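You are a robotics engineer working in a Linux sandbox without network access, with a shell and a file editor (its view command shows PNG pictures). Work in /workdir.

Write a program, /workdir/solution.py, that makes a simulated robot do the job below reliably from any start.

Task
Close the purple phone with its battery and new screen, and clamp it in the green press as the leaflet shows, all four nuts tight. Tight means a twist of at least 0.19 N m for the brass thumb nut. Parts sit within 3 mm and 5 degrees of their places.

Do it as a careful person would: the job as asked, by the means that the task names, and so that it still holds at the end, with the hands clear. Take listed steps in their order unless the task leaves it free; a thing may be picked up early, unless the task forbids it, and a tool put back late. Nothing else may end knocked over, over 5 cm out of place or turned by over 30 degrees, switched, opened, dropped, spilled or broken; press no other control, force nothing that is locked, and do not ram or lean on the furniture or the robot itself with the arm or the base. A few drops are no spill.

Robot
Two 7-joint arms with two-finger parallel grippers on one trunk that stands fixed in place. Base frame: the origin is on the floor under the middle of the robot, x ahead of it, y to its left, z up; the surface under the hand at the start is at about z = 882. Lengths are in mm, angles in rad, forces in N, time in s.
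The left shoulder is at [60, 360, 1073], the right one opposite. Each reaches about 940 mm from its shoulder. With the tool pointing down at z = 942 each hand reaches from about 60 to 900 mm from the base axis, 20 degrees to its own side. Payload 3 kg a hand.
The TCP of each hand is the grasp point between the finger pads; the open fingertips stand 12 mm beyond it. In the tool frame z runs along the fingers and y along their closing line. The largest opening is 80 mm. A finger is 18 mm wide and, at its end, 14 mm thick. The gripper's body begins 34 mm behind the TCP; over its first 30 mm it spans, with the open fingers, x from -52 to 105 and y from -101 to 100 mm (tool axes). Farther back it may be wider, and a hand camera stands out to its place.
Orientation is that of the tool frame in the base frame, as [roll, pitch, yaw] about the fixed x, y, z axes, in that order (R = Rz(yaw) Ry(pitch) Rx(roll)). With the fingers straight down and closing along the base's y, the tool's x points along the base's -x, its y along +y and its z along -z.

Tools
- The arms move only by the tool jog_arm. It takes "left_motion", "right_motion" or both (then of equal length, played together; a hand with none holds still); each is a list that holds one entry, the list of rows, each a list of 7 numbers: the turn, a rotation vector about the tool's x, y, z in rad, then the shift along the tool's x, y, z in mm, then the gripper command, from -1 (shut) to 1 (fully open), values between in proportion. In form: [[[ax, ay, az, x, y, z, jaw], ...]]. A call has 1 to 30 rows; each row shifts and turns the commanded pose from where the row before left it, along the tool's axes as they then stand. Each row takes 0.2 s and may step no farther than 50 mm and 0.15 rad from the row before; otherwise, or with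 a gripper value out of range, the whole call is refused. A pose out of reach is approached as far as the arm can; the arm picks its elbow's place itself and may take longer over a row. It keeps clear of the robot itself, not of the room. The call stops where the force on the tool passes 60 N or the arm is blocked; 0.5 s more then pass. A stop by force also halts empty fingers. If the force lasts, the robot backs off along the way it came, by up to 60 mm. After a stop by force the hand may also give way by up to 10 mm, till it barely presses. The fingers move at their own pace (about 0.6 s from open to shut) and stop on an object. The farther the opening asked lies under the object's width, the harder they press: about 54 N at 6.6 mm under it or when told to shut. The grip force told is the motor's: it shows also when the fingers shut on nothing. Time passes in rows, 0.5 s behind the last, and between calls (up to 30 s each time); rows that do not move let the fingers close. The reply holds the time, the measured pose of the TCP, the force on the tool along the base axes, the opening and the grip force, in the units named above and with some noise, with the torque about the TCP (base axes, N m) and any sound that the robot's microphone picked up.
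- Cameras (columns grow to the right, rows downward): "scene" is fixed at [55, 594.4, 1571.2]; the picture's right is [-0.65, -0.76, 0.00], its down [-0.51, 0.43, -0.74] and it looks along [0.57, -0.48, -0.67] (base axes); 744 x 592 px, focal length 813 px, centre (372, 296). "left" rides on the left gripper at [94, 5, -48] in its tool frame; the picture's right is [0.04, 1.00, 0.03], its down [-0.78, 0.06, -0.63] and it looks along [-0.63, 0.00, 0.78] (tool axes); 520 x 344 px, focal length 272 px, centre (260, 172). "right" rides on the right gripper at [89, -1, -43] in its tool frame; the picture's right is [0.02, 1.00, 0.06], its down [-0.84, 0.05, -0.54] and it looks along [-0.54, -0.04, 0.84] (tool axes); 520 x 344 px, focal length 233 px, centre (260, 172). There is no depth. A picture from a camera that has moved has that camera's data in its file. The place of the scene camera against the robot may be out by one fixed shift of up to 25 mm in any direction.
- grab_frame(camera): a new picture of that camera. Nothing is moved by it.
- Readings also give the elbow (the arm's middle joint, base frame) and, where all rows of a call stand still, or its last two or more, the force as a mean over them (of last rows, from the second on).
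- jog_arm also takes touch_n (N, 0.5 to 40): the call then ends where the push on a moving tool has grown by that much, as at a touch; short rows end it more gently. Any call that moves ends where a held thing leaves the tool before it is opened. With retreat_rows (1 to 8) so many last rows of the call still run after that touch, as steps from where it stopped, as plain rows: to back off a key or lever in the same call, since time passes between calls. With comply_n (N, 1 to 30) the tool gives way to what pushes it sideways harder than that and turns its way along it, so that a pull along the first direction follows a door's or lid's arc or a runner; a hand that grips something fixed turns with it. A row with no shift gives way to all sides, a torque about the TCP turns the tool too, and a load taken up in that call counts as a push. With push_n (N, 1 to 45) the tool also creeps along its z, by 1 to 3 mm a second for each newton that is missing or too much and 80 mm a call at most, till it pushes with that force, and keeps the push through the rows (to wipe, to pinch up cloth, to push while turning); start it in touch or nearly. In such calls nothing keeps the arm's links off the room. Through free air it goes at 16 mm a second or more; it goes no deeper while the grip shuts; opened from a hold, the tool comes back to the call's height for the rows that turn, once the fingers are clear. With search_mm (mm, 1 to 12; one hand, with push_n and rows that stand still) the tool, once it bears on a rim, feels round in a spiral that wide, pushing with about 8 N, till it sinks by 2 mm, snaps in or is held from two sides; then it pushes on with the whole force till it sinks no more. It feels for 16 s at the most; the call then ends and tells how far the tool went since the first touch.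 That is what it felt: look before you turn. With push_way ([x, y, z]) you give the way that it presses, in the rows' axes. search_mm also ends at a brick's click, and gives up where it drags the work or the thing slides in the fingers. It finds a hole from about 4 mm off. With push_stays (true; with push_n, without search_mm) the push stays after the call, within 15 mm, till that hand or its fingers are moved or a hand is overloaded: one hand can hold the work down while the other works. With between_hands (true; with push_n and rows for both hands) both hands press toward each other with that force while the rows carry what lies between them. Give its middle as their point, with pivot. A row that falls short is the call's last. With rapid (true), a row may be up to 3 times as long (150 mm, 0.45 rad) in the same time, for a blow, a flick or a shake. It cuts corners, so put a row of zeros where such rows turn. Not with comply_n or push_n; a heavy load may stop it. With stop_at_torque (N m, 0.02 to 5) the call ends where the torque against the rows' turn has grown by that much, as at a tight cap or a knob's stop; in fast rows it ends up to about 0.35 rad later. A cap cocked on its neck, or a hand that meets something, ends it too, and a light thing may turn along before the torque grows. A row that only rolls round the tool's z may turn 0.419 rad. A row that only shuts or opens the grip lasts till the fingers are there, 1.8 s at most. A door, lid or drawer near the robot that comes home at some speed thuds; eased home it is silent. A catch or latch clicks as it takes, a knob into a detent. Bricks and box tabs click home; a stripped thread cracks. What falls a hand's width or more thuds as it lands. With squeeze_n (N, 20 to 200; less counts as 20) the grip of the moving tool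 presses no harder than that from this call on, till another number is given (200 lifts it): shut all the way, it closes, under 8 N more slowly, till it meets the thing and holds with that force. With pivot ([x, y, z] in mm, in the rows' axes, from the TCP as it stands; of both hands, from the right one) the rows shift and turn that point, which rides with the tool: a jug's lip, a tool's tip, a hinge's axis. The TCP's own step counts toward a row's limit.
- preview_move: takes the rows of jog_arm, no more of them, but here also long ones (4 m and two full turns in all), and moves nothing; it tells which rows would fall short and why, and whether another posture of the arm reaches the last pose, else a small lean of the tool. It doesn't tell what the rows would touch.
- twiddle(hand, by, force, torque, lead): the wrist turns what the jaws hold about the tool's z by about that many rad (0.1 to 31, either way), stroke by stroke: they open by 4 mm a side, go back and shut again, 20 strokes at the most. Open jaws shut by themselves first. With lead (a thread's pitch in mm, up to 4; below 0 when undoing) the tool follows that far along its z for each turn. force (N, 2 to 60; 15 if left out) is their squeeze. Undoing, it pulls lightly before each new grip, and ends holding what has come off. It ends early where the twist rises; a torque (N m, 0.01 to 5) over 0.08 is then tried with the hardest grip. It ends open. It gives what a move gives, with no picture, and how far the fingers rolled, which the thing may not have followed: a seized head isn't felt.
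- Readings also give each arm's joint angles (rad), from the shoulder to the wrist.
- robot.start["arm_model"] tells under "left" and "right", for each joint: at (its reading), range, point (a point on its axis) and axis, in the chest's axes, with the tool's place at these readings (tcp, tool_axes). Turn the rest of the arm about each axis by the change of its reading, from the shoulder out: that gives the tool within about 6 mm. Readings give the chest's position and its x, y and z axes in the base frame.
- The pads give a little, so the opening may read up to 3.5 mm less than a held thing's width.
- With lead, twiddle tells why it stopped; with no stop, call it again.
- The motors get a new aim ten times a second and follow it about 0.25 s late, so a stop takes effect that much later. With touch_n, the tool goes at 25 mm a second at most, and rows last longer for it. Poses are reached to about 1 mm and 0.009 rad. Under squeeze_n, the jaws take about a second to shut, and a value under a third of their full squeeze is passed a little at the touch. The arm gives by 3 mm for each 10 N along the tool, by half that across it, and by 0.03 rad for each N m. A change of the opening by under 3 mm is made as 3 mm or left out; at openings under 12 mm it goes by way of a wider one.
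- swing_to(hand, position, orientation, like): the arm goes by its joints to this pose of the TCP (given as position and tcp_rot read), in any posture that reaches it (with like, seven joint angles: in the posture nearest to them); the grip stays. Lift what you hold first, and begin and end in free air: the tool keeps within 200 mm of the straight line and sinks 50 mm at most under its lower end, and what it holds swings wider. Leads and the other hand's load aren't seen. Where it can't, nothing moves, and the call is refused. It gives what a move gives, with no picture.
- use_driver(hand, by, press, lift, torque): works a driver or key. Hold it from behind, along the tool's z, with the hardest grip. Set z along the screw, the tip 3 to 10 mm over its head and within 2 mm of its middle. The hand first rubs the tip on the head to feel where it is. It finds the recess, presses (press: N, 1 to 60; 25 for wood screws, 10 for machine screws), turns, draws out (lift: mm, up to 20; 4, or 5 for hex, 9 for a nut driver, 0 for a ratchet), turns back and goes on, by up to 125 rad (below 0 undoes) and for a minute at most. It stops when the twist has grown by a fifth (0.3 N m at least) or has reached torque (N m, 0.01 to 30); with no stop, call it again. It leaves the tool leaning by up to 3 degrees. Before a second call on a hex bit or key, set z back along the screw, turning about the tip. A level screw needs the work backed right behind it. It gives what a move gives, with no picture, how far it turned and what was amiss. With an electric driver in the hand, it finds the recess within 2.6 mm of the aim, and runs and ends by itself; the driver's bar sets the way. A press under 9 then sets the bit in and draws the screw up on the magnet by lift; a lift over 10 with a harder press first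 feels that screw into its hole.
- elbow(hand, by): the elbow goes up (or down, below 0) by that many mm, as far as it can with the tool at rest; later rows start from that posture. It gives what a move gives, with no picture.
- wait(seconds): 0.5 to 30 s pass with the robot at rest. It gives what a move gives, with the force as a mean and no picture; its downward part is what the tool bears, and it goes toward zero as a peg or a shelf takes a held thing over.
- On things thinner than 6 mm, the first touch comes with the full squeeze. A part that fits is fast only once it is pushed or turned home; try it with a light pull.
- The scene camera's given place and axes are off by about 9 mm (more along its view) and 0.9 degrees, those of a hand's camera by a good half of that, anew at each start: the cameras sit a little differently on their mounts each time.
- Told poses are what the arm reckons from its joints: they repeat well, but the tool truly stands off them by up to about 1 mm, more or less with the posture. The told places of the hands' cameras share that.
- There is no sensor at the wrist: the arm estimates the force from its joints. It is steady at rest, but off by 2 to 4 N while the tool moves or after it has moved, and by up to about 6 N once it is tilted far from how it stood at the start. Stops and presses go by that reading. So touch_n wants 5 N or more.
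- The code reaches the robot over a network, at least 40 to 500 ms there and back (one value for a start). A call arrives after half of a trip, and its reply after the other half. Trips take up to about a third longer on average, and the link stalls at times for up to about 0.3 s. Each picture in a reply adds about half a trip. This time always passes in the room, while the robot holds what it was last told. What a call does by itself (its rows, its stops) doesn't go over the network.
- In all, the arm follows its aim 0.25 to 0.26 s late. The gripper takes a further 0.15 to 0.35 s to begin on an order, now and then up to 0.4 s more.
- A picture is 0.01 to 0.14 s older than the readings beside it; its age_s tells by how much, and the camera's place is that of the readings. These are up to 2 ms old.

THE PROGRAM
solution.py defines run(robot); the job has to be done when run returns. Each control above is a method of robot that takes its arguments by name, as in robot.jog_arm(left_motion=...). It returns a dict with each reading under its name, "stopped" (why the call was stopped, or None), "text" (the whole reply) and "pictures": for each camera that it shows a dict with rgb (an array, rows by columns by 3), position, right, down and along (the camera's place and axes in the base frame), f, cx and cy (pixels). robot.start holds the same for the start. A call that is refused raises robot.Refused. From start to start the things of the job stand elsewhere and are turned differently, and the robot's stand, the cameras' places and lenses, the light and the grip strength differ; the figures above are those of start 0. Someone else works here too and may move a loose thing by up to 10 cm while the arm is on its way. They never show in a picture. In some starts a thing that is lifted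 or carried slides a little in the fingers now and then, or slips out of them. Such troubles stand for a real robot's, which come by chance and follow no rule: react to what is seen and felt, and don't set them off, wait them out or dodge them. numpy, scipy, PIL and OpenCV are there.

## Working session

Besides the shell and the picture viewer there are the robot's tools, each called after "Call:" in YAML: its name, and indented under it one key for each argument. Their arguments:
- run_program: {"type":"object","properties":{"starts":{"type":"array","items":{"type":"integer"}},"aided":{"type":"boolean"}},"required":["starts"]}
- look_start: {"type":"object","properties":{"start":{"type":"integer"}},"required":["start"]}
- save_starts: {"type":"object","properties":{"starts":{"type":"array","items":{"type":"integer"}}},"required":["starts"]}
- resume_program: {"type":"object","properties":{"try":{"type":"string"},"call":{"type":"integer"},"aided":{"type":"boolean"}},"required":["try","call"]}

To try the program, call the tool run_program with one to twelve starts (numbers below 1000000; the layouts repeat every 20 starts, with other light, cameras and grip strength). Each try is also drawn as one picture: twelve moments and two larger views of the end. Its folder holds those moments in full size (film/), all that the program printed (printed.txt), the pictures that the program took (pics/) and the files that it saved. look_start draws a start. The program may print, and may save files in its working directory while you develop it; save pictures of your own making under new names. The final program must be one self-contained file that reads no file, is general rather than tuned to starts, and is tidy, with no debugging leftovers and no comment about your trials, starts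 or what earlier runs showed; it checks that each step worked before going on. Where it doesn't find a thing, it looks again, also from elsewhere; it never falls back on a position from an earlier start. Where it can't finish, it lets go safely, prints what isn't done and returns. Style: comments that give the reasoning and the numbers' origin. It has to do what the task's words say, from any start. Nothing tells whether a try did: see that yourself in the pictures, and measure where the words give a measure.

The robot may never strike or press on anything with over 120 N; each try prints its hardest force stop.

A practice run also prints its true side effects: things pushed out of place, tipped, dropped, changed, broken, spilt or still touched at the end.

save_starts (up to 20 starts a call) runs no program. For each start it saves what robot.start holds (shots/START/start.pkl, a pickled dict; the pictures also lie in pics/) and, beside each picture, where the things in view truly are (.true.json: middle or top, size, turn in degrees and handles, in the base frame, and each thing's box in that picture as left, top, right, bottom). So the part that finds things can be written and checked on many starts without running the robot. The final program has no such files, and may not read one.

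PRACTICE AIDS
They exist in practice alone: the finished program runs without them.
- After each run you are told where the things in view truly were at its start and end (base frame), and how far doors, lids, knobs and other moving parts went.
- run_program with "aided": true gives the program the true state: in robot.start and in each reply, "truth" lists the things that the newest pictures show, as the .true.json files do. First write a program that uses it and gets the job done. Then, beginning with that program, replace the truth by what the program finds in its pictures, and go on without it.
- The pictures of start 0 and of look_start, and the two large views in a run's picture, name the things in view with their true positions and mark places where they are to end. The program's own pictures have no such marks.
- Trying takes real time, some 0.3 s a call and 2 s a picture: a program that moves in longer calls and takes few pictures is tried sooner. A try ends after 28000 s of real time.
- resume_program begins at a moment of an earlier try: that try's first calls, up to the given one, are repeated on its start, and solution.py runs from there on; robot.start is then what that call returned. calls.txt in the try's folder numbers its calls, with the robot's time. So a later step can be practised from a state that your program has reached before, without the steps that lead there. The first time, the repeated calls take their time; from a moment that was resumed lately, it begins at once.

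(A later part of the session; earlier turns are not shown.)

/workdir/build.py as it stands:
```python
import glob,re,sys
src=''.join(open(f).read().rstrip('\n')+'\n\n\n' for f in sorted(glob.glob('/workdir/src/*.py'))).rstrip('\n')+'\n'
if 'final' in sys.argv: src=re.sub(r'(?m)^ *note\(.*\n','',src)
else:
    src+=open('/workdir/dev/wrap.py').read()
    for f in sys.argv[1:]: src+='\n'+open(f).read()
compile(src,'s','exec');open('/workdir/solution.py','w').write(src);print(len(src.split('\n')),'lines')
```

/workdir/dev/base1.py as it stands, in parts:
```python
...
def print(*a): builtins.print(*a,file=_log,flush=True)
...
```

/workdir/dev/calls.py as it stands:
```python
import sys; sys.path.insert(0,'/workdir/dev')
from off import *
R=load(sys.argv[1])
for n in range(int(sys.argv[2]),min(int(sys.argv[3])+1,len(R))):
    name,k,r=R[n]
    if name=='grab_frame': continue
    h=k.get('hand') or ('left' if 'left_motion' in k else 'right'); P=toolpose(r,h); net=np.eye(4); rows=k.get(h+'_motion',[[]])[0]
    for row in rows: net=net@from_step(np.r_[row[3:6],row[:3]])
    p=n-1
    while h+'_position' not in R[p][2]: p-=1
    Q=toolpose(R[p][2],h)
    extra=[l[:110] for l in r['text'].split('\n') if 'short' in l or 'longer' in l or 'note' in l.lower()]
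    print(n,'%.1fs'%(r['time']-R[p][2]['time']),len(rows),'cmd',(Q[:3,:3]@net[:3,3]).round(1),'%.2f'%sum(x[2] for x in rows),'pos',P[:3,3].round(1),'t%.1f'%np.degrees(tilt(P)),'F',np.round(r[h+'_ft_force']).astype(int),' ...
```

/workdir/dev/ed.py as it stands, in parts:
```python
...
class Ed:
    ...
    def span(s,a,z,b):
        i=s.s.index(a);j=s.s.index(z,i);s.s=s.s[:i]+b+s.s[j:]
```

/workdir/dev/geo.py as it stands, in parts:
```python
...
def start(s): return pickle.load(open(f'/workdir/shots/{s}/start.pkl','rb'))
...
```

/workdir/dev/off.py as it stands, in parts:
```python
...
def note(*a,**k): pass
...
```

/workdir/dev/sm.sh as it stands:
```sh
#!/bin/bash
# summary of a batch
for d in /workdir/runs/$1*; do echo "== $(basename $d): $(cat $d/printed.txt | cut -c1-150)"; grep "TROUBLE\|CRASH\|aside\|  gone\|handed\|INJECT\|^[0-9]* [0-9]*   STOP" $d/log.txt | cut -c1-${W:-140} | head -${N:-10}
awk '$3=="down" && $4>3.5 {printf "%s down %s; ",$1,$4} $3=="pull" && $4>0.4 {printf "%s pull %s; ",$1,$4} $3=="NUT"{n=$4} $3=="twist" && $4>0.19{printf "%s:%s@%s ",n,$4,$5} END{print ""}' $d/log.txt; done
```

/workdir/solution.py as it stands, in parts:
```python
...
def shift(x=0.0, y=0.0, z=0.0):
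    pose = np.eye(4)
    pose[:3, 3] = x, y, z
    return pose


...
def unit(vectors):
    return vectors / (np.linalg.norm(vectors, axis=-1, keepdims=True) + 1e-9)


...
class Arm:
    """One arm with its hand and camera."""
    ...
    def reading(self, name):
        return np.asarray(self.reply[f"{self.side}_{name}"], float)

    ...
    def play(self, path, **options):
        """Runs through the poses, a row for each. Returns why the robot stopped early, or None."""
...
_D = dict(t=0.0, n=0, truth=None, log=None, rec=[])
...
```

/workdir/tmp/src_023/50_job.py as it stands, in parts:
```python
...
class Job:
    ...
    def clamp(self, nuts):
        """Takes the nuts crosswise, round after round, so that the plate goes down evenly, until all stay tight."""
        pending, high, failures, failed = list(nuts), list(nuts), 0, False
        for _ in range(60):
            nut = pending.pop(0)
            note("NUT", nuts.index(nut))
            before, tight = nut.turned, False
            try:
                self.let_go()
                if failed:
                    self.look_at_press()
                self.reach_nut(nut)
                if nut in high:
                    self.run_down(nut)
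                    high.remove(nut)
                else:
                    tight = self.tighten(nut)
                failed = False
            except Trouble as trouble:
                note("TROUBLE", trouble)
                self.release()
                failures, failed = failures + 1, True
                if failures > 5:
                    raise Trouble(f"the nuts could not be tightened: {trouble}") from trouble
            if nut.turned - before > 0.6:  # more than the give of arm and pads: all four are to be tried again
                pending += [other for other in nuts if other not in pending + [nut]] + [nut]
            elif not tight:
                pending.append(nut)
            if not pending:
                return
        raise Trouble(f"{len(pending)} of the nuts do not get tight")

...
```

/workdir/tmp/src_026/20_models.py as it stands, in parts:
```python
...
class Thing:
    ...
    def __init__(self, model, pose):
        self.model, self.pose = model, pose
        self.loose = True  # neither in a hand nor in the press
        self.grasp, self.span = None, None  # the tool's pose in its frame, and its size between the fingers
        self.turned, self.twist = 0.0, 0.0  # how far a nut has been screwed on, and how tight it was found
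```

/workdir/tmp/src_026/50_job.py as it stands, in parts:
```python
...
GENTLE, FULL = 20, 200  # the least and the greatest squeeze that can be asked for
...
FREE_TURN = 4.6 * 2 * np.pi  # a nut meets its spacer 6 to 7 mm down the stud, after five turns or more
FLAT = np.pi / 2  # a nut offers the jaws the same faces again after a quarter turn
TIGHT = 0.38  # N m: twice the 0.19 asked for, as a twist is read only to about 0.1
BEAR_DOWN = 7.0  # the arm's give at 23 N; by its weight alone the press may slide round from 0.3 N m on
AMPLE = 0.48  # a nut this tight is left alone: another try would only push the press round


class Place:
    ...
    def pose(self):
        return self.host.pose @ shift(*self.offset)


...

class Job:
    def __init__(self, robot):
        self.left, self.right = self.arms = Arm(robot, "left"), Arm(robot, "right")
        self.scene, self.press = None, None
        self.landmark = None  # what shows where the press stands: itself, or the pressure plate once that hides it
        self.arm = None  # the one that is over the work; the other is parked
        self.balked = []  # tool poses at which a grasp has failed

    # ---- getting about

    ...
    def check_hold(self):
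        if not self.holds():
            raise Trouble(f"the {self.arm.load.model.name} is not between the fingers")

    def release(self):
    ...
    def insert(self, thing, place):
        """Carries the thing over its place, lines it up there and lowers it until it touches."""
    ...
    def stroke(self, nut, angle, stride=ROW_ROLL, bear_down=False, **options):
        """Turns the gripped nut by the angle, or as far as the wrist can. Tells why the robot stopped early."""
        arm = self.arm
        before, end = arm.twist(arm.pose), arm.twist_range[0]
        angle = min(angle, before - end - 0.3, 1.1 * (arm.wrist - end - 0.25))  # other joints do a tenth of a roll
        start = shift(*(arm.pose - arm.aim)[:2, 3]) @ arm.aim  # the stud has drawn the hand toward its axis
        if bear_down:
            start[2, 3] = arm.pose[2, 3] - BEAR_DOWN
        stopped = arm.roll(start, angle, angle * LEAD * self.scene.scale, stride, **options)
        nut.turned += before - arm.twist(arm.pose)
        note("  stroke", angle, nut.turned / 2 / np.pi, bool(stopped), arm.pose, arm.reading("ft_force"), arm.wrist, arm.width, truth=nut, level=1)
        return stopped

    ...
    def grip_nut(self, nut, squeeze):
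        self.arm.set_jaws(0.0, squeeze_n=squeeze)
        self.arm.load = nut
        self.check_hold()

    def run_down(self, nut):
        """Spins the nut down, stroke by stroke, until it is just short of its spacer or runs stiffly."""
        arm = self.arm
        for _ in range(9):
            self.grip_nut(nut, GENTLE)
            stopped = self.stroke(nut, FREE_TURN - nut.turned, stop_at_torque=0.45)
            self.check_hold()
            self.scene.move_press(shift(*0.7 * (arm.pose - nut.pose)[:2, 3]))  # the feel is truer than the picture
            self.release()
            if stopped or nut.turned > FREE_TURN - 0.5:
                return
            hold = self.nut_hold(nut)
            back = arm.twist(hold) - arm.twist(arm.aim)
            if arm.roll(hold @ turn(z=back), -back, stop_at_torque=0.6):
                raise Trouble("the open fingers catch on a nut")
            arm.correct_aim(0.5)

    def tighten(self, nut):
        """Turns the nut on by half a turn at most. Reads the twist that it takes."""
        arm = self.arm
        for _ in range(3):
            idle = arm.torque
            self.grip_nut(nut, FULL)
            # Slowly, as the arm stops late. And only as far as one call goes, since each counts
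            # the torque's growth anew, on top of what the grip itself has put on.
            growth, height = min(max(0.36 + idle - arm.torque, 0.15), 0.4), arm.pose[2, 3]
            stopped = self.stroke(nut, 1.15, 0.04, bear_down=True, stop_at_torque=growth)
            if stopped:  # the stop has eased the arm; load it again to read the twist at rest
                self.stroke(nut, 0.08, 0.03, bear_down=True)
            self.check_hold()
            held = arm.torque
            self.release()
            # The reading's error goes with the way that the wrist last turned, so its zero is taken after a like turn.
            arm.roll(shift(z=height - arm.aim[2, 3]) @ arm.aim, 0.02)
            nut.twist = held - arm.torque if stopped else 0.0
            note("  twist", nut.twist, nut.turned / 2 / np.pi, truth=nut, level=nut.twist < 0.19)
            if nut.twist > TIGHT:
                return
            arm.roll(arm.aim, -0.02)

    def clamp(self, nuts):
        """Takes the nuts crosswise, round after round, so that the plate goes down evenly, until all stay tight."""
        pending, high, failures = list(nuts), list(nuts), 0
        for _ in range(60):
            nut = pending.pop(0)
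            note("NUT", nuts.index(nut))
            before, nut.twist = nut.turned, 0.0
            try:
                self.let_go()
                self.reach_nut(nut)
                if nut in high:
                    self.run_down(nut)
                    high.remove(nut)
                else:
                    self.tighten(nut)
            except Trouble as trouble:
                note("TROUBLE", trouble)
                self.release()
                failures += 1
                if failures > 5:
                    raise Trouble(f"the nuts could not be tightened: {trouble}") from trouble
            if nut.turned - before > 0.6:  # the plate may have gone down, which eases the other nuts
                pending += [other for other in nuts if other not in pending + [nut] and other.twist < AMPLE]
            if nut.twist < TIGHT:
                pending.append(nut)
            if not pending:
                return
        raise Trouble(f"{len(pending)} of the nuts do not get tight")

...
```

View /workdir/tmp/a.png

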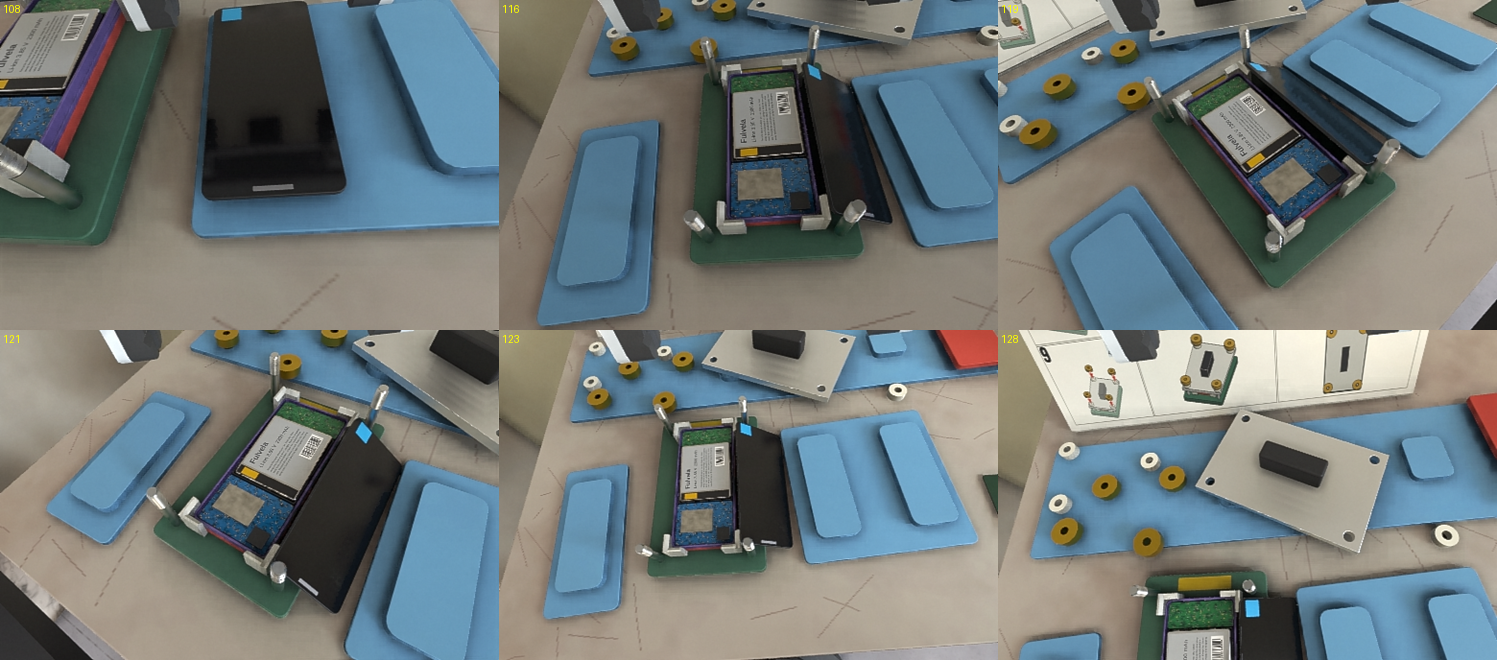

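Call:
run_program:
  starts: [215,213]
  aided: true

```text
start 215: the program ran to its end; ended at 1132 s after 595 calls; force stops 0; side effects: none; picture: runs/035_start215/film.png
truly, at the start (base frame, mm): green screen press middle [430.0, -12.0, 901.0], turned -19.0 degrees; red press pad middle [374.0, -211.0, 888.0], turned -2.0 degrees; open purple phone middle [470.0, 119.0, 889.0], turned -2.0 degrees; pouch battery middle [559.0, -273.0, 887.0], turned -11.0 degrees; replacement screen middle [377.0, -122.0, 886.0], turned -2.0 degrees; red press pad middle [544.0, -354.0, 888.0], turned -11.0 degrees; pressure plate middle [585.0, -140.0, 901.0], turned -101.0 degrees; nylon spacer middle [656.0, 72.0, 882.0], turned 165.0 degrees; nylon spacer middle [676.0, 10.0, 882.0], turned -130.0 degrees; nylon spacer middle [549.0, 11.0, 882.0], turned -105.0 degrees; nylon spacer middle [579.0, -30.0, 882.0], turned 172.0 degrees; brass thumb nut middle [617.0, 28.0, 885.0], turned 79.0 degrees; brass thumb nut middle [621.0, -14.0, 885.0], turned -107.0 degrees; brass thumb nut middle [585.0, 92.0, 885.0], turned 54.0 degrees; brass thumb nut middle [566.0, 38.0, 885.0], turned -38.0 degrees; phone mat middle [470.0, 119.0, 879.0], turned -92.0 degrees
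truly, at the end (base frame, mm): green screen press middle [421.0, 1.0, 901.0], turned -61.0 degrees; red press pad middle [422.0, 0.0, 889.0], turned -61.0 degrees; open purple phone middle [422.0, 1.0, 896.0], turned -61.0 degrees; pouch battery middle [426.0, -8.0, 896.0], turned -61.0 degrees; replacement screen middle [421.0, 1.0, 900.0], turned -61.0 degrees; red press pad middle [421.0, 1.0, 904.0], turned -61.0 degrees; pressure plate middle [421.0, 1.0, 923.0], turned 119.0 degrees; nylon spacer middle [488.0, -38.0, 918.0], turned 179.0 degrees; nylon spacer middle [423.0, 79.0, 918.0], turned 160.0 degrees; nylon spacer middle [418.0, -77.0, 918.0], turned 23.0 degrees; brass thumb nut middle [489.0, -38.0, 928.0], turned -112.0 degrees; brass thumb nut middle [419.0, -77.0, 928.0], turned 82.0 degrees; brass thumb nut middle [354.0, 40.0, 928.0], turned 96.0 degrees; brass thumb nut middle [424.0, 78.0, 928.0], turned 113.0 degrees; bath lid middle [450.0, -579.0, 988.0], turned to -0.0 degrees (shut 0.0, open 105.0); corroded circuit board middle [306.0, -374.0, 875.0], turned 125.0 degrees
truly, parts that move: bath lid turns from 0 (shut) to 105 (open) degrees: -0 at the start, -0 to -0 on the way, -0 at the end
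The phone is closed and clamped, all four nuts are tight.

start 213: the program ran to its end; ended at 947 s after 553 calls; force stops 0; side effects: none; picture: runs/035_start213/film.png
truly, at the start (base frame, mm): green screen press middle [400.0, 66.0, 903.0], turned -1.0 degrees; red press pad middle [401.0, -138.0, 890.0], turned 4.0 degrees; open purple phone middle [364.0, 190.0, 891.0], turned 4.0 degrees; pouch battery middle [583.0, -158.0, 888.0], turned -176.0 degrees; replacement screen middle [396.0, -52.0, 888.0], turned 4.0 degrees; red press pad middle [586.0, -246.0, 889.0], turned 1.0 degrees; pressure plate middle [577.0, -21.0, 903.0], turned -118.0 degrees; nylon spacer middle [634.0, 229.0, 883.0], turned -85.0 degrees; nylon spacer middle [506.0, -152.0, 878.0], turned -113.0 degrees; nylon spacer middle [609.0, 129.0, 883.0], turned -47.0 degrees; nylon spacer middle [567.0, 223.0, 883.0], turned 121.0 degrees; brass thumb nut middle [579.0, 171.0, 886.0], turned -99.0 degrees; brass thumb nut middle [582.0, 100.0, 886.0], turned -25.0 degrees; brass thumb nut middle [533.0, 204.0, 886.0], turned 2.0 degrees; brass thumb nut middle [517.0, 120.0, 886.0], turned 170.0 degrees; press parts mat middle [582.0, -18.0, 880.0], turned -89.0 degrees
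truly, at the end (base frame, mm): green screen press middle [406.0, 75.0, 903.0], turned -20.0 degrees; pressure plate middle [406.0, 75.0, 926.0], turned 160.0 degrees; nylon spacer middle [485.0, 90.0, 921.0], turned -110.0 degrees; nylon spacer middle [457.0, 11.0, 922.0], turned -133.0 degrees; nylon spacer middle [354.0, 137.0, 921.0], turned -67.0 degrees; nylon spacer middle [326.0, 59.0, 921.0], turned 100.0 degrees; brass thumb nut middle [486.0, 90.0, 932.0], turned -103.0 degrees; brass thumb nut middle [458.0, 12.0, 932.0], turned 84.0 degrees; brass thumb nut middle [326.0, 59.0, 932.0], turned -93.0 degrees; brass thumb nut middle [354.0, 137.0, 931.0], turned -25.0 degrees; bath lid middle [541.0, -469.0, 989.0], turned to -0.0 degrees (shut 0.0, open 105.0); bath run key middle [446.0, -533.0, 926.0], slid to -0.0 (shut 0.0, open 2.0); corroded circuit board middle [342.0, -335.0, 876.0], turned 38.0 degrees; ultrasonic cleaning bath middle [515.0, -470.0, 930.0], turned -89.0 degrees; corroded circuit board middle [359.0, -230.0, 876.0], turned -92.0 degrees; phone mat middle [364.0, 191.0, 881.0], turned -86.0 degrees
truly, parts that move: bath lid turns from 0 (shut) to 105 (open) degrees: -0 at the start, -0 to -0 on the way, -0 at the end; bath run key slides from 0 (shut) to 2 (open) mm: -0 at the start, -0 to -0 on the way, -0 at the end
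The phone is closed and clamped, all four nuts are tight.
```

```bash
cd /workdir && cat > dev/t31.py <<'E'
import sys,glob,pickle,numpy as np,os
def load(d):
    f=open(d+'/rec.pkl','rb');R=[]
    while 1:
        try:R.append(pickle.load(f))
        except EOFError:return R
w=lambda a:(a+180)%360-180
def rows(d):
    R=load('runs/'+d);pos=[];O=[]
    for n,(name,k,r) in enumerate(R):
        if 0<k.get('stop_at_torque',0)<=0.4:
            h='left' if 'left_motion' in k else 'right';st=bool(r['stopped']);e=n+st
            p=np.array(r[h+'_position'])
            def tr(x,nm):
                c=[t for t in x.get('truth') or [] if t['name'].endswith(nm)]
                return min(c,key=lambda t:np.linalg.norm(np.subtract(t['centre'][:2],p[:2])))
            pl=tr(r,'plate');a=np.radians(pl['yaw']);v=p[:2]-pl['centre'][:2];q=(int(v@[np.cos(a),np.sin(a)]>0),int(v@[-np.sin(a),np.cos(a)]>0))
            T=[R[m][2][h+'_ft_torque'][2] for m in (n-2,n-1,e,e+1,e+2)]
            dn=-w(tr(R[e+2][2],'nut')['yaw']-tr(R[n-2][2],'nut')['yaw']);dp=-w(tr(R[e+2][2],'plate')['yaw']-tr(R[n-2][2],'plate')['yaw'])
            F=np.array(R[e][2][h+'_ft_force'])-R[e+2][2][h+'_ft_force']
            O.append(dict(n=n,q=q,st=st,tw=T[2]-T[4],T=T,rel=dn-dp,pl=dp,F=F,g=k['stop_at_torque'],dz=R[e][2][h+'_position'][2]-R[n-1][2][h+'_position'][2],ff=r[h+'_finger_force']))
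    return O
if __name__=='__main__':
  for d in sys.argv[1:]:
    O=rows(d);print(d,O[0]['ff'])
    for q in sorted({o['q'] for o in O}):
        for o in O:
            if o['q']==q and (o['st'] or o['tw']>0.13 or o['pl']>1): print(q,o['n'],'S' if o['st'] else '-','tw %.2f'%o['tw'],'g%.2f'%o['g'],[round(t*100) for t in o['T']],'rel %d pl %d'%(o['rel'],o['pl']),o['F'].round(),'dz %.1f'%o['dz'])
E
python dev/t31.py 035_start215 035_start213; bash dev/sm.sh 035 | cut -c1-200
```

```text
035_start215 65.9
(0, 0) 541 S tw 0.36 g0.40 [5, -14, 48, -3, 12] rel 4 pl 0 [-6. -4. 21.] dz -0.5
(0, 0) 547 S tw 0.42 g0.40 [3, -4, 53, 13, 11] rel 9 pl 3 [-5. -3. 18.] dz 0.2
(0, 0) 589 S tw 0.54 g0.26 [0, 10, 54, 10, 0] rel 0 pl 4 [-1. -2. 17.] dz 0.2
(0, 1) 426 S tw -0.05 g0.32 [-9, -5, -9, 2, -4] rel 69 pl 0 [-2. -4. 18.] dz -0.3
(0, 1) 432 S tw 0.21 g0.32 [3, 7, 38, 7, 17] rel 53 pl 0 [ 0. -2. 15.] dz -1.1
(0, 1) 506 S tw 0.58 g0.40 [12, -15, 66, 9, 8] rel 4 pl 0 [-4. -3. 20.] dz -0.3
(1, 0) 489 S tw 0.33 g0.15 [8, 40, 56, 20, 23] rel 3 pl 1 [-4. -5. 24.] dz 0.0
(1, 0) 495 S tw 0.39 g0.27 [14, 23, 47, 5, 8] rel 2 pl 2 [-4. -4. 21.] dz 0.0
(1, 0) 558 S tw 0.60 g0.40 [17, 6, 66, 12, 6] rel 21 pl 18 [-0.  0. 20.] dz -0.3
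(1, 1) 518 - tw 0.15 g0.38 [-4, -6, 14, 12, -1] rel 66 pl 0 [-5. -3. 21.] dz -0.3
(1, 1) 523 S tw 0.25 g0.40 [3, -1, 34, 19, 9] rel 38 pl 1 [-6. -2. 20.] dz -0.6
(1, 1) 529 S tw 0.05 g0.40 [6, -20, 27, 18, 22] rel 5 pl 1 [-5. -1. 19.] dz -0.2
(1, 1) 570 S tw 0.35 g0.40 [13, 3, 34, 12, -1] rel 5 pl 2 [-3. -6. 24.] dz -0.4
(1, 1) 576 S tw 0.49 g0.40 [-4, -26, 63, 10, 14] rel 18 pl 10 [-1.  2. 17.] dz -1.5
035_start213 57.7
(0, 0) 435 S tw 0.20 g0.39 [11, 8, 28, 4, 8] rel 23 pl 2 [-4.  4. 20.] dz -1.6
(0, 0) 441 S tw 0.21 g0.28 [9, 17, 33, 6, 12] rel 4 pl 1 [-5.  3. 18.] dz 0.0
(0, 0) 447 S tw 0.25 g0.31 [11, 16, 53, 23, 28] rel 4 pl 1 [-5.  4. 19.] dz -0.3
(0, 0) 494 S tw 0.27 g0.34 [13, 15, 43, 8, 16] rel 7 pl 3 [-3.  4. 22.] dz -0.9
(0, 0) 500 S tw 0.36 g0.20 [17, 33, 53, 16, 17] rel 4 pl 3 [-4.  2. 20.] dz -1.3
(0, 0) 506 S tw 0.32 g0.22 [8, 22, 41, 5, 9] rel 3 pl 3 [-5.  3. 22.] dz -0.5
(0, 0) 541 S tw 0.27 g0.30 [16, 22, 43, 10, 16] rel 7 pl 2 [-4.  1. 19.] dz -0.1
(0, 0) 547 S tw 0.47 g0.18 [11, 29, 60, 19, 13] rel 4 pl 2 [-6.  3. 22.] dz -0.2
(0, 1) 401 - tw 0.27 g0.36 [23, 23, 32, 4, 5] rel 65 pl 1 [ 1.  6. 13.] dz -0.8
(0, 1) 406 S tw 0.27 g0.38 [10, 8, 43, 20, 16] rel 11 pl 0 [-7.  5. 18.] dz -0.2
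(0, 1) 412 S tw 0.26 g0.28 [13, 21, 36, 11, 10] rel 6 pl 0 [-6.  5. 19.] dz -0.1
(0, 1) 459 S tw 0.13 g0.31 [10, 15, 32, 16, 19] rel 6 pl 0 [-6.  4. 20.] dz -0.1
(0, 1) 465 S tw 0.22 g0.36 [19, 19, 45, 23, 23] rel 8 pl 0 [-6.  5. 18.] dz -0.1
(0, 1) 471 S tw 0.31 g0.29 [19, 26, 53, 25, 22] rel 5 pl 0 [-4.  3. 21.] dz -0.1
(0, 1) 518 S tw 0.29 g0.40 [19, 15, 42, 10, 13] rel 16 pl 0 [-5.  4. 17.] dz -0.2
(0, 1) 524 S tw 0.31 g0.30 [9, 15, 38, 6, 7] rel 5 pl 0 [-5.  5. 21.] dz -0.1
(0, 1) 530 S tw 0.39 g0.32 [9, 13, 55, 12, 16] rel 5 pl 0 [-5.  6. 18.] dz -0.3
(1, 0) 390 S tw 0.52 g0.30 [12, 18, 36, -6, -16] rel 3 pl 1 [-5.  7. 20.] dz -0.1
(1, 1) 424 S tw 0.39 g0.40 [12, -1, 46, 17, 7] rel 5 pl 0 [-2.  6. 20.] dz -3.1
(1, 1) 483 S tw 0.47 g0.31 [12, 17, 48, 3, 1] rel 4 pl 0 [-6.  5. 19.] dz -0.3
== 035_start213: The phone is closed and clamped, all four nuts are tight.
186 292 TROUBLE the spacer is not where it was
0:0.52@4.61 1:0.27@3.68 1:0.26@3.69 2:0.39@4.51 3:0.20@4.64 3:0.21@4.66 3:0.25@4.67 1:0.22@3.73 1:0.31@3.74 2:0.47@4.52 3:0.27@4.69 3:0.36@4.70 3:0.32@4.72 1:0.29@3.79 1:0.31@3.80 1:0.39@3.81 3:0.27@4
== 035_start215: The phone is closed and clamped, all four nuts are tight.
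141 213   aside <378.2 -210.6 900.1 h-18.7 t20.1> 0.01 TRUE 579 -30 878 h172 t0
1:0.21@5.07 0:0.33@5.11 0:0.39@5.12 1:0.58@5.08 2:0.25@5.38 3:0.36@5.11 3:0.42@5.14 0:0.60@5.23 2:0.35@5.42 2:0.49@5.49 3:0.54@5.15 
```

```bash
cd /workdir && python dev/calls.py 035_start213 492 510; python dev/calls.py 035_start215 556 562;  python dev/calls.py 035_start215 574 580
```

```text
492 2.7s 8 cmd [ -0.1   1.  -35. ] 0.00 pos [469.8  98.1 942.7] t0.5 F [0 1 0] Tz 0.13 w 34.4 
493 1.3s 1 cmd [ 0. -0. -0.] -0.00 pos [469.8  97.8 943. ] t0.5 F [1 0 2] Tz 0.15 w 25.1 
494 1.4s 30 cmd [ 0.1  0.6 -6.8] 1.15 pos [471.   97.  942.8] t0.1 F [1 0 2] Tz 0.24 w 24.6 
495 1.5s 4 cmd [ 0. -0. -7.] 0.08 pos [473.3  96.1 942.1] t0.2 F [-2  6 21] Tz 0.43 w 24.5 
496 1.6s 1 cmd [-0.  0. -0.] -0.00 pos [473.3  96.4 941.9] t0.2 F [1 2 0] Tz 0.08 w 34.6 
497 1.1s 2 cmd [-0.  -0.   7.2] 0.02 pos [472.3  97.3 942.7] t0.3 F [ 1  2 -1] Tz 0.16 w 34.6 
498 1.1s 2 cmd [-0. -0. -0.] -0.02 pos [472.3  97.1 942.7] t0.3 F [ 0  3 -1] Tz 0.17 w 34.6 
499 1.3s 1 cmd [-0.  0. -0.] -0.00 pos [472.3  97.1 942.7] t0.2 F [ 2  2 -1] Tz 0.33 w 24.6 
500 1.4s 30 cmd [ 1.3  0.1 -7.5] 1.15 pos [474.6  96.1 942. ] t0.1 F [1 0 0] Tz 0.08 w 24.3 
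501 1.6s 4 cmd [ 0. -0. -7.] 0.08 pos [476.9  94.6 941.4] t0.3 F [-2  3 21] Tz 0.53 w 24.3 
502 2.1s 1 cmd [ 0.  0. -0.] -0.00 pos [477.   94.6 941.4] t0.3 F [2 1 0] Tz 0.16 w 34.4 
503 1.1s 2 cmd [0.  0.  7.7] 0.02 pos [475.5  96.  942.3] t0.3 F [3 1 1] Tz 0.17 w 34.4 
504 1.2s 2 cmd [-0. -0. -0.] -0.02 pos [475.5  95.9 942.3] t0.3 F [3 2 0] Tz 0.08 w 34.4 
505 1.1s 1 cmd [ 0. -0. -0.] 0.00 pos [475.4  95.8 942.3] t0.3 F [2 2 0] Tz 0.22 w 24.5 
506 1.3s 30 cmd [ 0.8 -0.3 -7.6] 1.15 pos [477.   94.8 942. ] t0.5 F [2 2 0] Tz 0.12 w 24.3 
507 1.5s 4 cmd [ 0. -0. -7.] 0.08 pos [479.1  93.9 941.8] t0.6 F [-2  3 22] Tz 0.41 w 24.3 
508 2.0s 1 cmd [0. 0. 0.] -0.00 pos [479.2  93.9 941.8] t0.6 F [1 2 0] Tz 0.05 w 34.4 
509 1.1s 2 cmd [-0.   0.   7.3] 0.02 pos [477.2  94.8 942. ] t0.6 F [2 0 0] Tz 0.09 w 34.4 
510 1.1s 2 cmd [0. 0. 0.] -0.02 pos [477.1  94.8 941.9] t0.6 F [2 1 0] Tz 0.09 w 34.4 
556 2.7s 9 cmd [  2.    0.3 -35.7] 0.00 pos [395.3  73.4 939.7] t0.6 F [1 0 0] Tz 0.17 w 33.7 
557 1.3s 1 cmd [ 0. -0.  0.] -0.00 pos [395.4  73.1 939.7] t0.2 F [-2 -4  4] Tz 0.06 w 23.3 
558 5.2s 30 cmd [-0.3  0.  -6.3] 1.15 pos [396.8  75.  939.4] t0.4 F [2 0 0] Tz 0.12 w 23.3 
559 1.4s 4 cmd [ 0. -0. -7.] 0.08 pos [399.5  76.8 939.4] t0.5 F [ 0 -1 20] Tz 0.66 w 23.3 
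560 2.1s 1 cmd [0. 0. 0.] 0.00 pos [399.   76.9 939.4] t0.4 F [ 1  0 -2] Tz 0.12 w 33.3 
561 1.1s 2 cmd [-0.  -0.   7.3] 0.02 pos [398.   75.2 939.4] t0.4 F [ 0 -1  0] Tz 0.06 w 33.3 
562 1.1s 2 cmd [ 0.   0.  38.2] 0.00 pos [397.   74.7 977.4] t0.4 F [ 1  0 -1] Tz 0.03 w 33.3 
574 1.1s 2 cmd [-0. -0. -0.] -0.02 pos [343.1  22.6 938.1] t0.7 F [1 0 0] Tz -0.04 w 33.3 
575 1.2s 1 cmd [-0. -0. -0.] 0.00 pos [343.1  22.7 938.1] t0.6 F [ 2 -1 -1] Tz -0.26 w 23.3 
576 5.4s 30 cmd [-0.2  0.4 -7.3] 1.15 pos [344.4  25.8 936.8] t0.8 F [-1  1 -1] Tz 0.16 w 23.3 
577 1.4s 4 cmd [ 0. -0. -7.] 0.08 pos [345.8  29.4 936.6] t1.0 F [ 0  3 16] Tz 0.63 w 23.3 
578 2.1s 1 cmd [ 0. -0. -0.] -0.00 pos [345.6  29.2 936.4] t1.0 F [-1  0  0] Tz 0.1 w 33.3 
579 1.1s 2 cmd [-0.   0.   8.3] 0.02 pos [344.7  26.3 938.2] t1.0 F [ 1  1 -1] Tz 0.14 w 33.3 
580 1.0s 2 cmd [-0.2 -0.  39.8] 0.00 pos [344.8  26.  978. ] t1.0 F [ 1  1 -1] Tz 0.01 w 33.3 
```

```bash
cd /workdir && cat > dev/t32.py <<'E'
import sys,glob,os,numpy as np;sys.path.insert(0,'dev')
from t31 import load,rows
for d in sorted(sum([glob.glob(f'runs/{a}*') for a in sys.argv[1:]],[])):
    R=load(d);A={}
    for n,(name,k,r) in enumerate(R):
        if name!='jog_arm' or n<250: continue
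        h='left' if 'left_motion' in k else 'right';m=k[h+'_motion'][0]
        if 5<m[0][5]<9.5 and len(m)>2 and m[1][2]>0.01 and m[0][6]==-1 and not r['stopped']:
            p0=np.array(R[n-1][2][h+'_position']);p=np.array(r[h+'_position']);v=p0[:2]-[60,360 if h=='left' else -360];L=np.linalg.norm(v);v/=L
            A.setdefault((h[0],round(L/25)*25),[]).append(((p-p0)[:2]@v,(p-p0)[:2]@[-v[1],v[0]]))
    print(d[5:],' '.join('%s%d:%.1f/%.1f'%(*k,*np.mean(a,0)) for k,a in sorted(A.items())))
E
python dev/t32.py 026 028 035; python - <<'E'
import sys,glob,numpy as np;sys.path.insert(0,'/workdir/dev')
import os;os.chdir('/workdir')
from t31 import rows
# twist reading against the angle still to go to the nut's final position
B={}
for d in sorted(glob.glob('runs/026*')+glob.glob('runs/028*')+glob.glob('runs/035*')):
    O=rows(d[5:])
    for q in {o['q'] for o in O}:
        L=[o for o in O if o['q']==q];rest=0
        for o in L[::-1]:
            B.setdefault(np.searchsorted([0.5,5,10,20,30,45,60,80,120,200],rest),[]).append((o['tw'],o['T'][2]-o['T'][0],o['T'][2]-(o['T'][0]+o['T'][3]+o['T'][4])/3,o['T'][2]-o['T'][3]));rest+=o['rel']
for k in sorted(B): a=np.array(B[k]);print(([0.5,5,10,20,30,45,60,80,120,200,999])[k],len(a),a.mean(0).round(2),a.std(0).round(3))
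E
```

```text
026_start135 r450:0.6/0.3 r500:-0.0/-0.1 r525:0.5/0.0 r575:-0.0/-0.1
026_start150 l300:-0.1/-0.3 l375:-0.1/-0.3 l425:0.1/-0.0 l475:0.2/-0.2
026_start152 l350:-0.1/-0.1 l375:0.2/-0.2 l475:-0.0/-0.1 l500:0.1/-0.4
026_start156 r500:0.5/0.2 r575:0.5/0.4 r600:0.5/-0.2 r675:0.3/0.1
028_start203 l400:0.2/0.1 l450:0.1/0.2 l525:0.4/0.2 l550:-0.0/0.2
028_start208 l375:0.0/0.0 l450:0.1/-0.1 l475:0.0/0.0 l525:0.0/0.0
035_start213 l375:0.9/0.5 l425:0.1/0.0 l475:1.0/0.1 l500:1.9/0.1 l525:0.2/0.2
035_start215 r450:0.6/0.2 r475:3.1/0.9 r525:0.4/-0.0 r550:3.1/-1.0 r575:-0.0/-0.4
0.5 35 [0.48 0.44 0.46 0.45] [0.079 0.105 0.067 0.07 ]
5 17 [0.26 0.25 0.25 0.25] [0.108 0.161 0.123 0.125]
10 10 [0.28 0.3  0.28 0.27] [0.136 0.133 0.129 0.144]
20 14 [0.32 0.29 0.31 0.31] [0.124 0.14  0.121 0.124]
30 12 [0.19 0.25 0.22 0.22] [0.154 0.168 0.14  0.116]
45 6 [0.23 0.26 0.24 0.24] [0.052 0.059 0.046 0.043]
60 6 [0.1  0.12 0.09 0.06] [0.098 0.15  0.112 0.104]
80 13 [0.06 0.05 0.05 0.04] [0.086 0.086 0.062 0.074]
120 9 [-0.01  0.05  0.02  0.01] [0.068 0.116 0.064 0.026]
200 27 [0.03 0.   0.01 0.01] [0.069 0.123 0.05  0.019]
999 29 [ 0.02 -0.02  0.    0.  ] [0.072 0.084 0.044 0.022]
```

```bash
cd /workdir && cat > dev/t32.py <<'E'
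import sys,glob,os,numpy as np;sys.path.insert(0,'dev')
from t31 import load,rows
for d in sorted(sum([glob.glob(f'runs/{a}*') for a in sys.argv[1:]],[])):
    R=load(d);A={}
    for n,(name,k,r) in enumerate(R):
        if name!='jog_arm' or n<250: continue
        h='left' if 'left_motion' in k else 'right';m=k[h+'_motion'][0]
        if 5<m[0][5]<9.5 and len(m)>2 and m[1][2]>0.01 and m[0][6]==-1 and not r['stopped']:
            p0=np.array(R[n-1][2][h+'_position']);p=np.array(r[h+'_position']);v=p0[:2]-[60,360 if h=='left' else -360];L=np.linalg.norm(v);v/=L
            F=np.array(r[h+'_ft_force'])-R[n+1][2][h+'_ft_force']
            A.setdefault((h[0],round(L/25)*25),[]).append((F[:2]@v,F[:2]@[-v[1],v[0]],F[2],(p-p0)[:2]@v))
    print(d[5:],' '.join('%s%d:%.1f/%.1f/%.0f(%.1f)'%(*k,*np.mean(a,0)) for k,a in sorted(A.items())))
E
python dev/t32.py 026 028 035
```

```text
026_start135 r450:-4.6/-0.2/16(0.6) r500:-5.5/-0.9/15(-0.0) r525:-3.8/-1.4/14(0.5) r575:-5.4/-1.7/12(-0.0)
026_start150 l300:-6.2/-1.4/20(-0.1) l375:-5.8/-1.9/19(-0.1) l425:-3.0/-0.9/16(0.1) l475:-5.2/-1.8/19(0.2)
026_start152 l350:-5.6/0.5/16(-0.1) l375:-2.4/-1.1/16(0.2) l475:-3.3/-1.5/16(-0.0) l500:-3.4/-1.8/16(0.1)
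026_start156 r500:-4.0/0.4/14(0.5) r575:-4.0/1.0/12(0.5) r600:-3.3/-0.5/11(0.5) r675:-2.7/-0.4/11(0.3)
028_start203 l400:-6.0/-2.1/18(0.2) l450:-6.0/-1.3/18(0.1) l525:-4.5/-1.6/18(0.4) l550:-5.2/-0.8/16(-0.0)
028_start208 l375:-5.6/2.2/17(0.0) l450:-13.7/1.7/26(0.1) l475:-18.9/-0.7/28(0.0) l525:-7.5/0.2/19(0.0)
035_start213 l375:-6.8/1.4/19(0.9) l425:-7.7/0.9/20(0.1) l475:-5.1/-0.1/19(1.0) l500:-4.2/0.1/21(1.9) l525:-6.6/0.5/18(0.2)
035_start215 r450:-5.2/2.3/20(0.6) r475:-1.9/-0.0/20(3.1) r525:-4.8/0.2/19(0.4) r550:-1.0/0.6/21(3.1) r575:-6.7/1.5/18(-0.0)
```

```bash
cd /workdir && cat > dev/x_bear.py <<'E'
def run(robot):
    import sys
    _D["log"]=sys.stdout
    st=robot.start;h=min(("left","right"),key=lambda h:st[h+"_position"][2])
    a=Arm.__new__(Arm);a.robot,a.side,a.reply,a.bias,a.opening=robot,h,st,np.eye(4),0.0;a.aim=a.pose
    P=a.pose;v=unit(P[:2,3]-[60,360 if h=="left" else -360]);w=np.array([-v[1],v[0]])
    def show(tag):
        d=(a.pose-P)[:3,3];F=a.reading("ft_force");print(tag,"d %.1f %.1f %.1f F %.0f %.0f %.0f T %.2f"%(d[:2]@v,d[:2]@w,d[2],F[:2]@v,F[:2]@w,F[2],a.torque),end=" | ")
    for off,n in((0,1),(1.5,1),(3,1),(4.5,1),(0,4),(3,4)):
        Q=a.aim
        a.play([shift(*-v*off*k/n,-7*k/n)@Q for k in range(1,n+1)]+[shift(*-v*off,-7)@Q]*2);show("in%.1f n%d"%(off,n))
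        a.play([Q]*3);show("up");print()
E
python build.py dev/x_bear.py && tail -15 solution.py | head -3
```

```text
1633 lines
    _pk.dump(e, _D["snap"]); _D["snap"].flush(); return q
Arm.look, Scene.fit = _lk, _ft
```

Call:
resume_program:
  try: "035_start213"
  call: 493
  aided: true

```text
start 213: the program ran to its end; ended at 874 s after 12 calls; force stops 0; side effects: pr nut is still touched; picture: runs/036_start213/film.png
truly, at the start (base frame, mm): green screen press middle [400.0, 66.0, 903.0], turned -1.0 degrees; red press pad middle [401.0, -138.0, 890.0], turned 4.0 degrees; open purple phone middle [364.0, 190.0, 891.0], turned 4.0 degrees; pouch battery middle [583.0, -158.0, 888.0], turned -176.0 degrees; replacement screen middle [396.0, -52.0, 888.0], turned 4.0 degrees; red press pad middle [586.0, -246.0, 889.0], turned 1.0 degrees; pressure plate middle [577.0, -21.0, 903.0], turned -118.0 degrees; nylon spacer middle [634.0, 229.0, 883.0], turned -85.0 degrees; nylon spacer middle [506.0, -152.0, 878.0], turned -113.0 degrees; nylon spacer middle [609.0, 129.0, 883.0], turned -47.0 degrees; nylon spacer middle [567.0, 223.0, 883.0], turned 121.0 degrees; brass thumb nut middle [579.0, 171.0, 886.0], turned -99.0 degrees; brass thumb nut middle [582.0, 100.0, 886.0], turned -25.0 degrees; brass thumb nut middle [533.0, 204.0, 886.0], turned 2.0 degrees; brass thumb nut middle [517.0, 120.0, 886.0], turned 170.0 degrees; press parts mat middle [582.0, -18.0, 880.0], turned -89.0 degrees
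truly, at the end (base frame, mm): green screen press middle [396.0, 66.0, 903.0], turned -8.0 degrees; pressure plate middle [395.0, 66.0, 926.0], turned 172.0 degrees; nylon spacer middle [470.0, 97.0, 921.0], turned -98.0 degrees; nylon spacer middle [459.0, 15.0, 922.0], turned -120.0 degrees; nylon spacer middle [331.0, 116.0, 921.0], turned -55.0 degrees; nylon spacer middle [320.0, 34.0, 921.0], turned 113.0 degrees; brass thumb nut middle [470.0, 98.0, 932.0], turned -70.0 degrees; brass thumb nut middle [459.0, 15.0, 932.0], turned 122.0 degrees; brass thumb nut middle [321.0, 34.0, 932.0], turned -81.0 degrees; brass thumb nut middle [332.0, 116.0, 931.0], turned -13.0 degrees; phone mat middle [364.0, 190.0, 881.0], turned -86.0 degrees; press parts mat middle [582.0, -18.0, 880.0], turned -89.0 degrees; screen mat middle [398.0, -94.0, 881.0], turned -86.0 degrees; bath lid middle [541.0, -469.0, 989.0], turned to -0.0 degrees (shut 0.0, open 105.0); screen press leaflet middle [763.0, 33.0, 1003.0], turned -89.0 degrees; bath run key middle [446.0, -533.0, 926.0], slid to -0.0 (shut 0.0, open 2.0)
truly, parts that move: bath lid turns from 0 (shut) to 105 (open) degrees: -0 at the start, -0 to -0 on the way, -0 at the end; bath run key slides from 0 (shut) to 2 (open) mm: -0 at the start, -0 to -0 on the way, -0 at the end
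in0.0 n1 d 1.2 0.2 -0.5 F -6 2 22 T 0.43 | up d 1.2 0.2 -0.6 F 4 1 1 T 0.34 | 
in1.5 n1 d 1.1 0.1 -0.7 F 1 2 19 T 0.29 | up d 0.6 0.4 -0.7 F 5 4 1 T 0.24 | 
in3.0 n1 d 0.5 0.3 -0.8 F 5 6 17 T 0.21 | up d -0.2 0.1 -0.8 F 4 3 1 T 0.22 | 
in4.5 n1 d -0.3 0.1 -0.8 F 10 2 14 T 0.19 | up d -0.6 0.1 -0.8 F 3 4 0 T 0.08 | 
in0.0 n4 d 0.1 -0.1 -0.8 F -7 3 18 T 0.08 | up d 0.0 0.0 -0.8 F 4 2 0 T -0.02 | 
in3.0 n4 d -0.3 0.1 -0.9 F 4 2 13 T 0.03 | up d -0.5 0.3 -0.9 F 3 1 -8 T -0.03 |
```

```bash
cd /workdir && python - <<'E'
import sys;sys.path.insert(0,'dev')
from ed import Ed
with Ed(20) as r:
    r('''        self.turned, self.twist = 0.0, 0.0  # how far a nut has been screwed on, and how tight it was found
''','''        self.turned, self.twists = 0.0, [0.0]  # how far a nut has been screwed on, and the twist read at each stroke
        self.snug = False  # whether a nut has met resistance
''')
with Ed(50) as r:
    r('''TIGHT = 0.38  # N m: twice the 0.19 asked for, as a twist is read only to about 0.1
BEAR_DOWN = 7.0  # the arm's give at 23 N; by its weight alone the press may slide round from 0.3 N m on
AMPLE = 0.48  # a nut this tight is left alone: another try would only push the press round
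''','''SNUG = 0.1  # N m; a free nut takes 0.02
TIGHT = 0.22  # a little more than the 0.19 asked for
TWIST_DOUBT = 0.16  # three times the scatter of one reading
AMPLE = 0.45  # a nut this tight is left alone: another try would only push the press round
BEAR_DOWN = 7.0  # the arm's give at 20 N; by its weight alone the press may slide round from 0.3 N m on
''')
    r('''class Job:
    def __init__''','''def is_tight(nut):
    """The twist only grows as a nut goes down, so the mean of its last readings errs on the safe side."""
    return nut.twists[-1] > TIGHT and any(np.mean(nut.twists[-count:]) > TIGHT + TWIST_DOUBT / np.sqrt(count)
                                          for count in range(1, len(nut.twists)))


class Job:
    def __init__''')
    r('''        if bear_down:
            start[2, 3] = arm.pose[2, 3] - BEAR_DOWN
''','''        if bear_down:  # slanting toward the shoulder, as the arm gives outward by 0.3 of what it gives upward
            start[:3, 3] = arm.pose[:3, 3] + BEAR_DOWN * np.r_[0.3 * unit((arm.shoulder - start)[:2, 3]), -1]
''')
    r('''            stopped = self.stroke(nut, FREE_TURN - nut.turned, stop_at_torque=0.45)
''','''            nut.snug = bool(self.stroke(nut, FREE_TURN - nut.turned, stop_at_torque=0.45))
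''')
    r('''            if stopped or nut.turned > FREE_TURN - 0.5:''','''            if nut.snug or nut.turned > FREE_TURN - 0.5:''')
    r.span('''    def tighten(self, nut):''','''    def clamp(self, nuts):''','''    def tighten(self, nut):
        """Turns the nut on by half a turn at most, and reads the twist that it takes. Tells whether it is tight."""
        arm, end = self.arm, nut.turned + 2.5
        for _ in range(6):
            idle = arm.torque
            self.grip_nut(nut, FULL)
            # Slowly, as the arm stops late. Only as far as one call goes, since each counts the torque's growth anew,
            # on top of what the grip has put on. And a snug nut by little, since the press may turn along unfelt.
            growth, height = min(max(0.33 + idle - arm.torque, 0.15), 0.33), arm.pose[2, 3]
            stopped = self.stroke(nut, 0.2 if nut.snug else 1.15, 0.04, bear_down=True, stop_at_torque=growth)
            if stopped:  # the stop has eased the arm; load it again to read the twist at rest
                self.stroke(nut, 0.08, 0.03, bear_down=True)
            self.check_hold()
            held, rest = arm.torque, np.r_[arm.pose[:2, 3], height]
            self.release()
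            nut.twists.append(held - arm.torque)  # the zero is read before the arm moves, as it shifts with each move
            nut.snug = bool(stopped) or nut.twists[-1] > SNUG
            note("  twist", nut.twists[-1], nut.turned / 2 / np.pi, truth=nut, level=nut.twists[-1] < 0.19)
            arm.play([shift(*rest - arm.aim[:3, 3]) @ arm.aim])
            if is_tight(nut) or nut.turned > end:
                break
        return is_tight(nut)

''')
    r('''            before, nut.twist = nut.turned, 0.0
''','''            before, tight = nut.turned, False
''')
    r('''                    self.tighten(nut)
''','''                    tight = self.tighten(nut)
''')
    r('''other.twist < AMPLE]''','''other.twists[-1] < AMPLE]''')
    r('''            if nut.twist < TIGHT:
''','''            if not tight:
''')
E
grep -n "def clamp" -B4 -A3 src/50_job.py; python build.py; python dev/lint.py | grep -v "^long.*note(\|^long 1[56]"; for f in runs/0{19,2[0-8],35}*/log.txt; do awk -v f=$(echo $f | cut -c6-17) '/ADD/{a=$4} /STOP.*left the tool/{printf "%s %s n%s row%s; ", f, a, $1, $7}' $f; done; ls -d runs/0{19,2[0-8],35}*/log.txt | wc -l
```

```text
584-            if is_tight(nut) or nut.turned > end:
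585-                break
586-        return is_tight(nut)
587-
588:    def clamp(self, nuts):
589-        """Takes the nuts crosswise, round after round, so that the plate goes down evenly, until all stay tight."""
590-        pending, high, failures = list(nuts), list(nuts), 0
591-        for _ in range(60):
1629 lines
unused candidates {'score'}
never used __getattr__
019_start127 spacer n204 row14; 019_start127 nut n349 row12; 019_start129 nut n243 row2; 019_start134 battery n78 row26; 019_start134 nut n256 row4; 023_start125 battery n78 row22; 023_start127 battery n76 row27; 023_start135 pad n48 row12; 023_start149 screen n92 row8; 025_start140 battery n76 row9; 025_start144 pad n44 row4; 025_start144 nut n244 row3; 025_start146 pad n108 row19; 025_start152 phone n62 row4; 025_start156 battery n76 row6; 026_start152 battery n78 row4; 026_start152 pad n127 row5; 026_start152 nut n267 row5; 45
```

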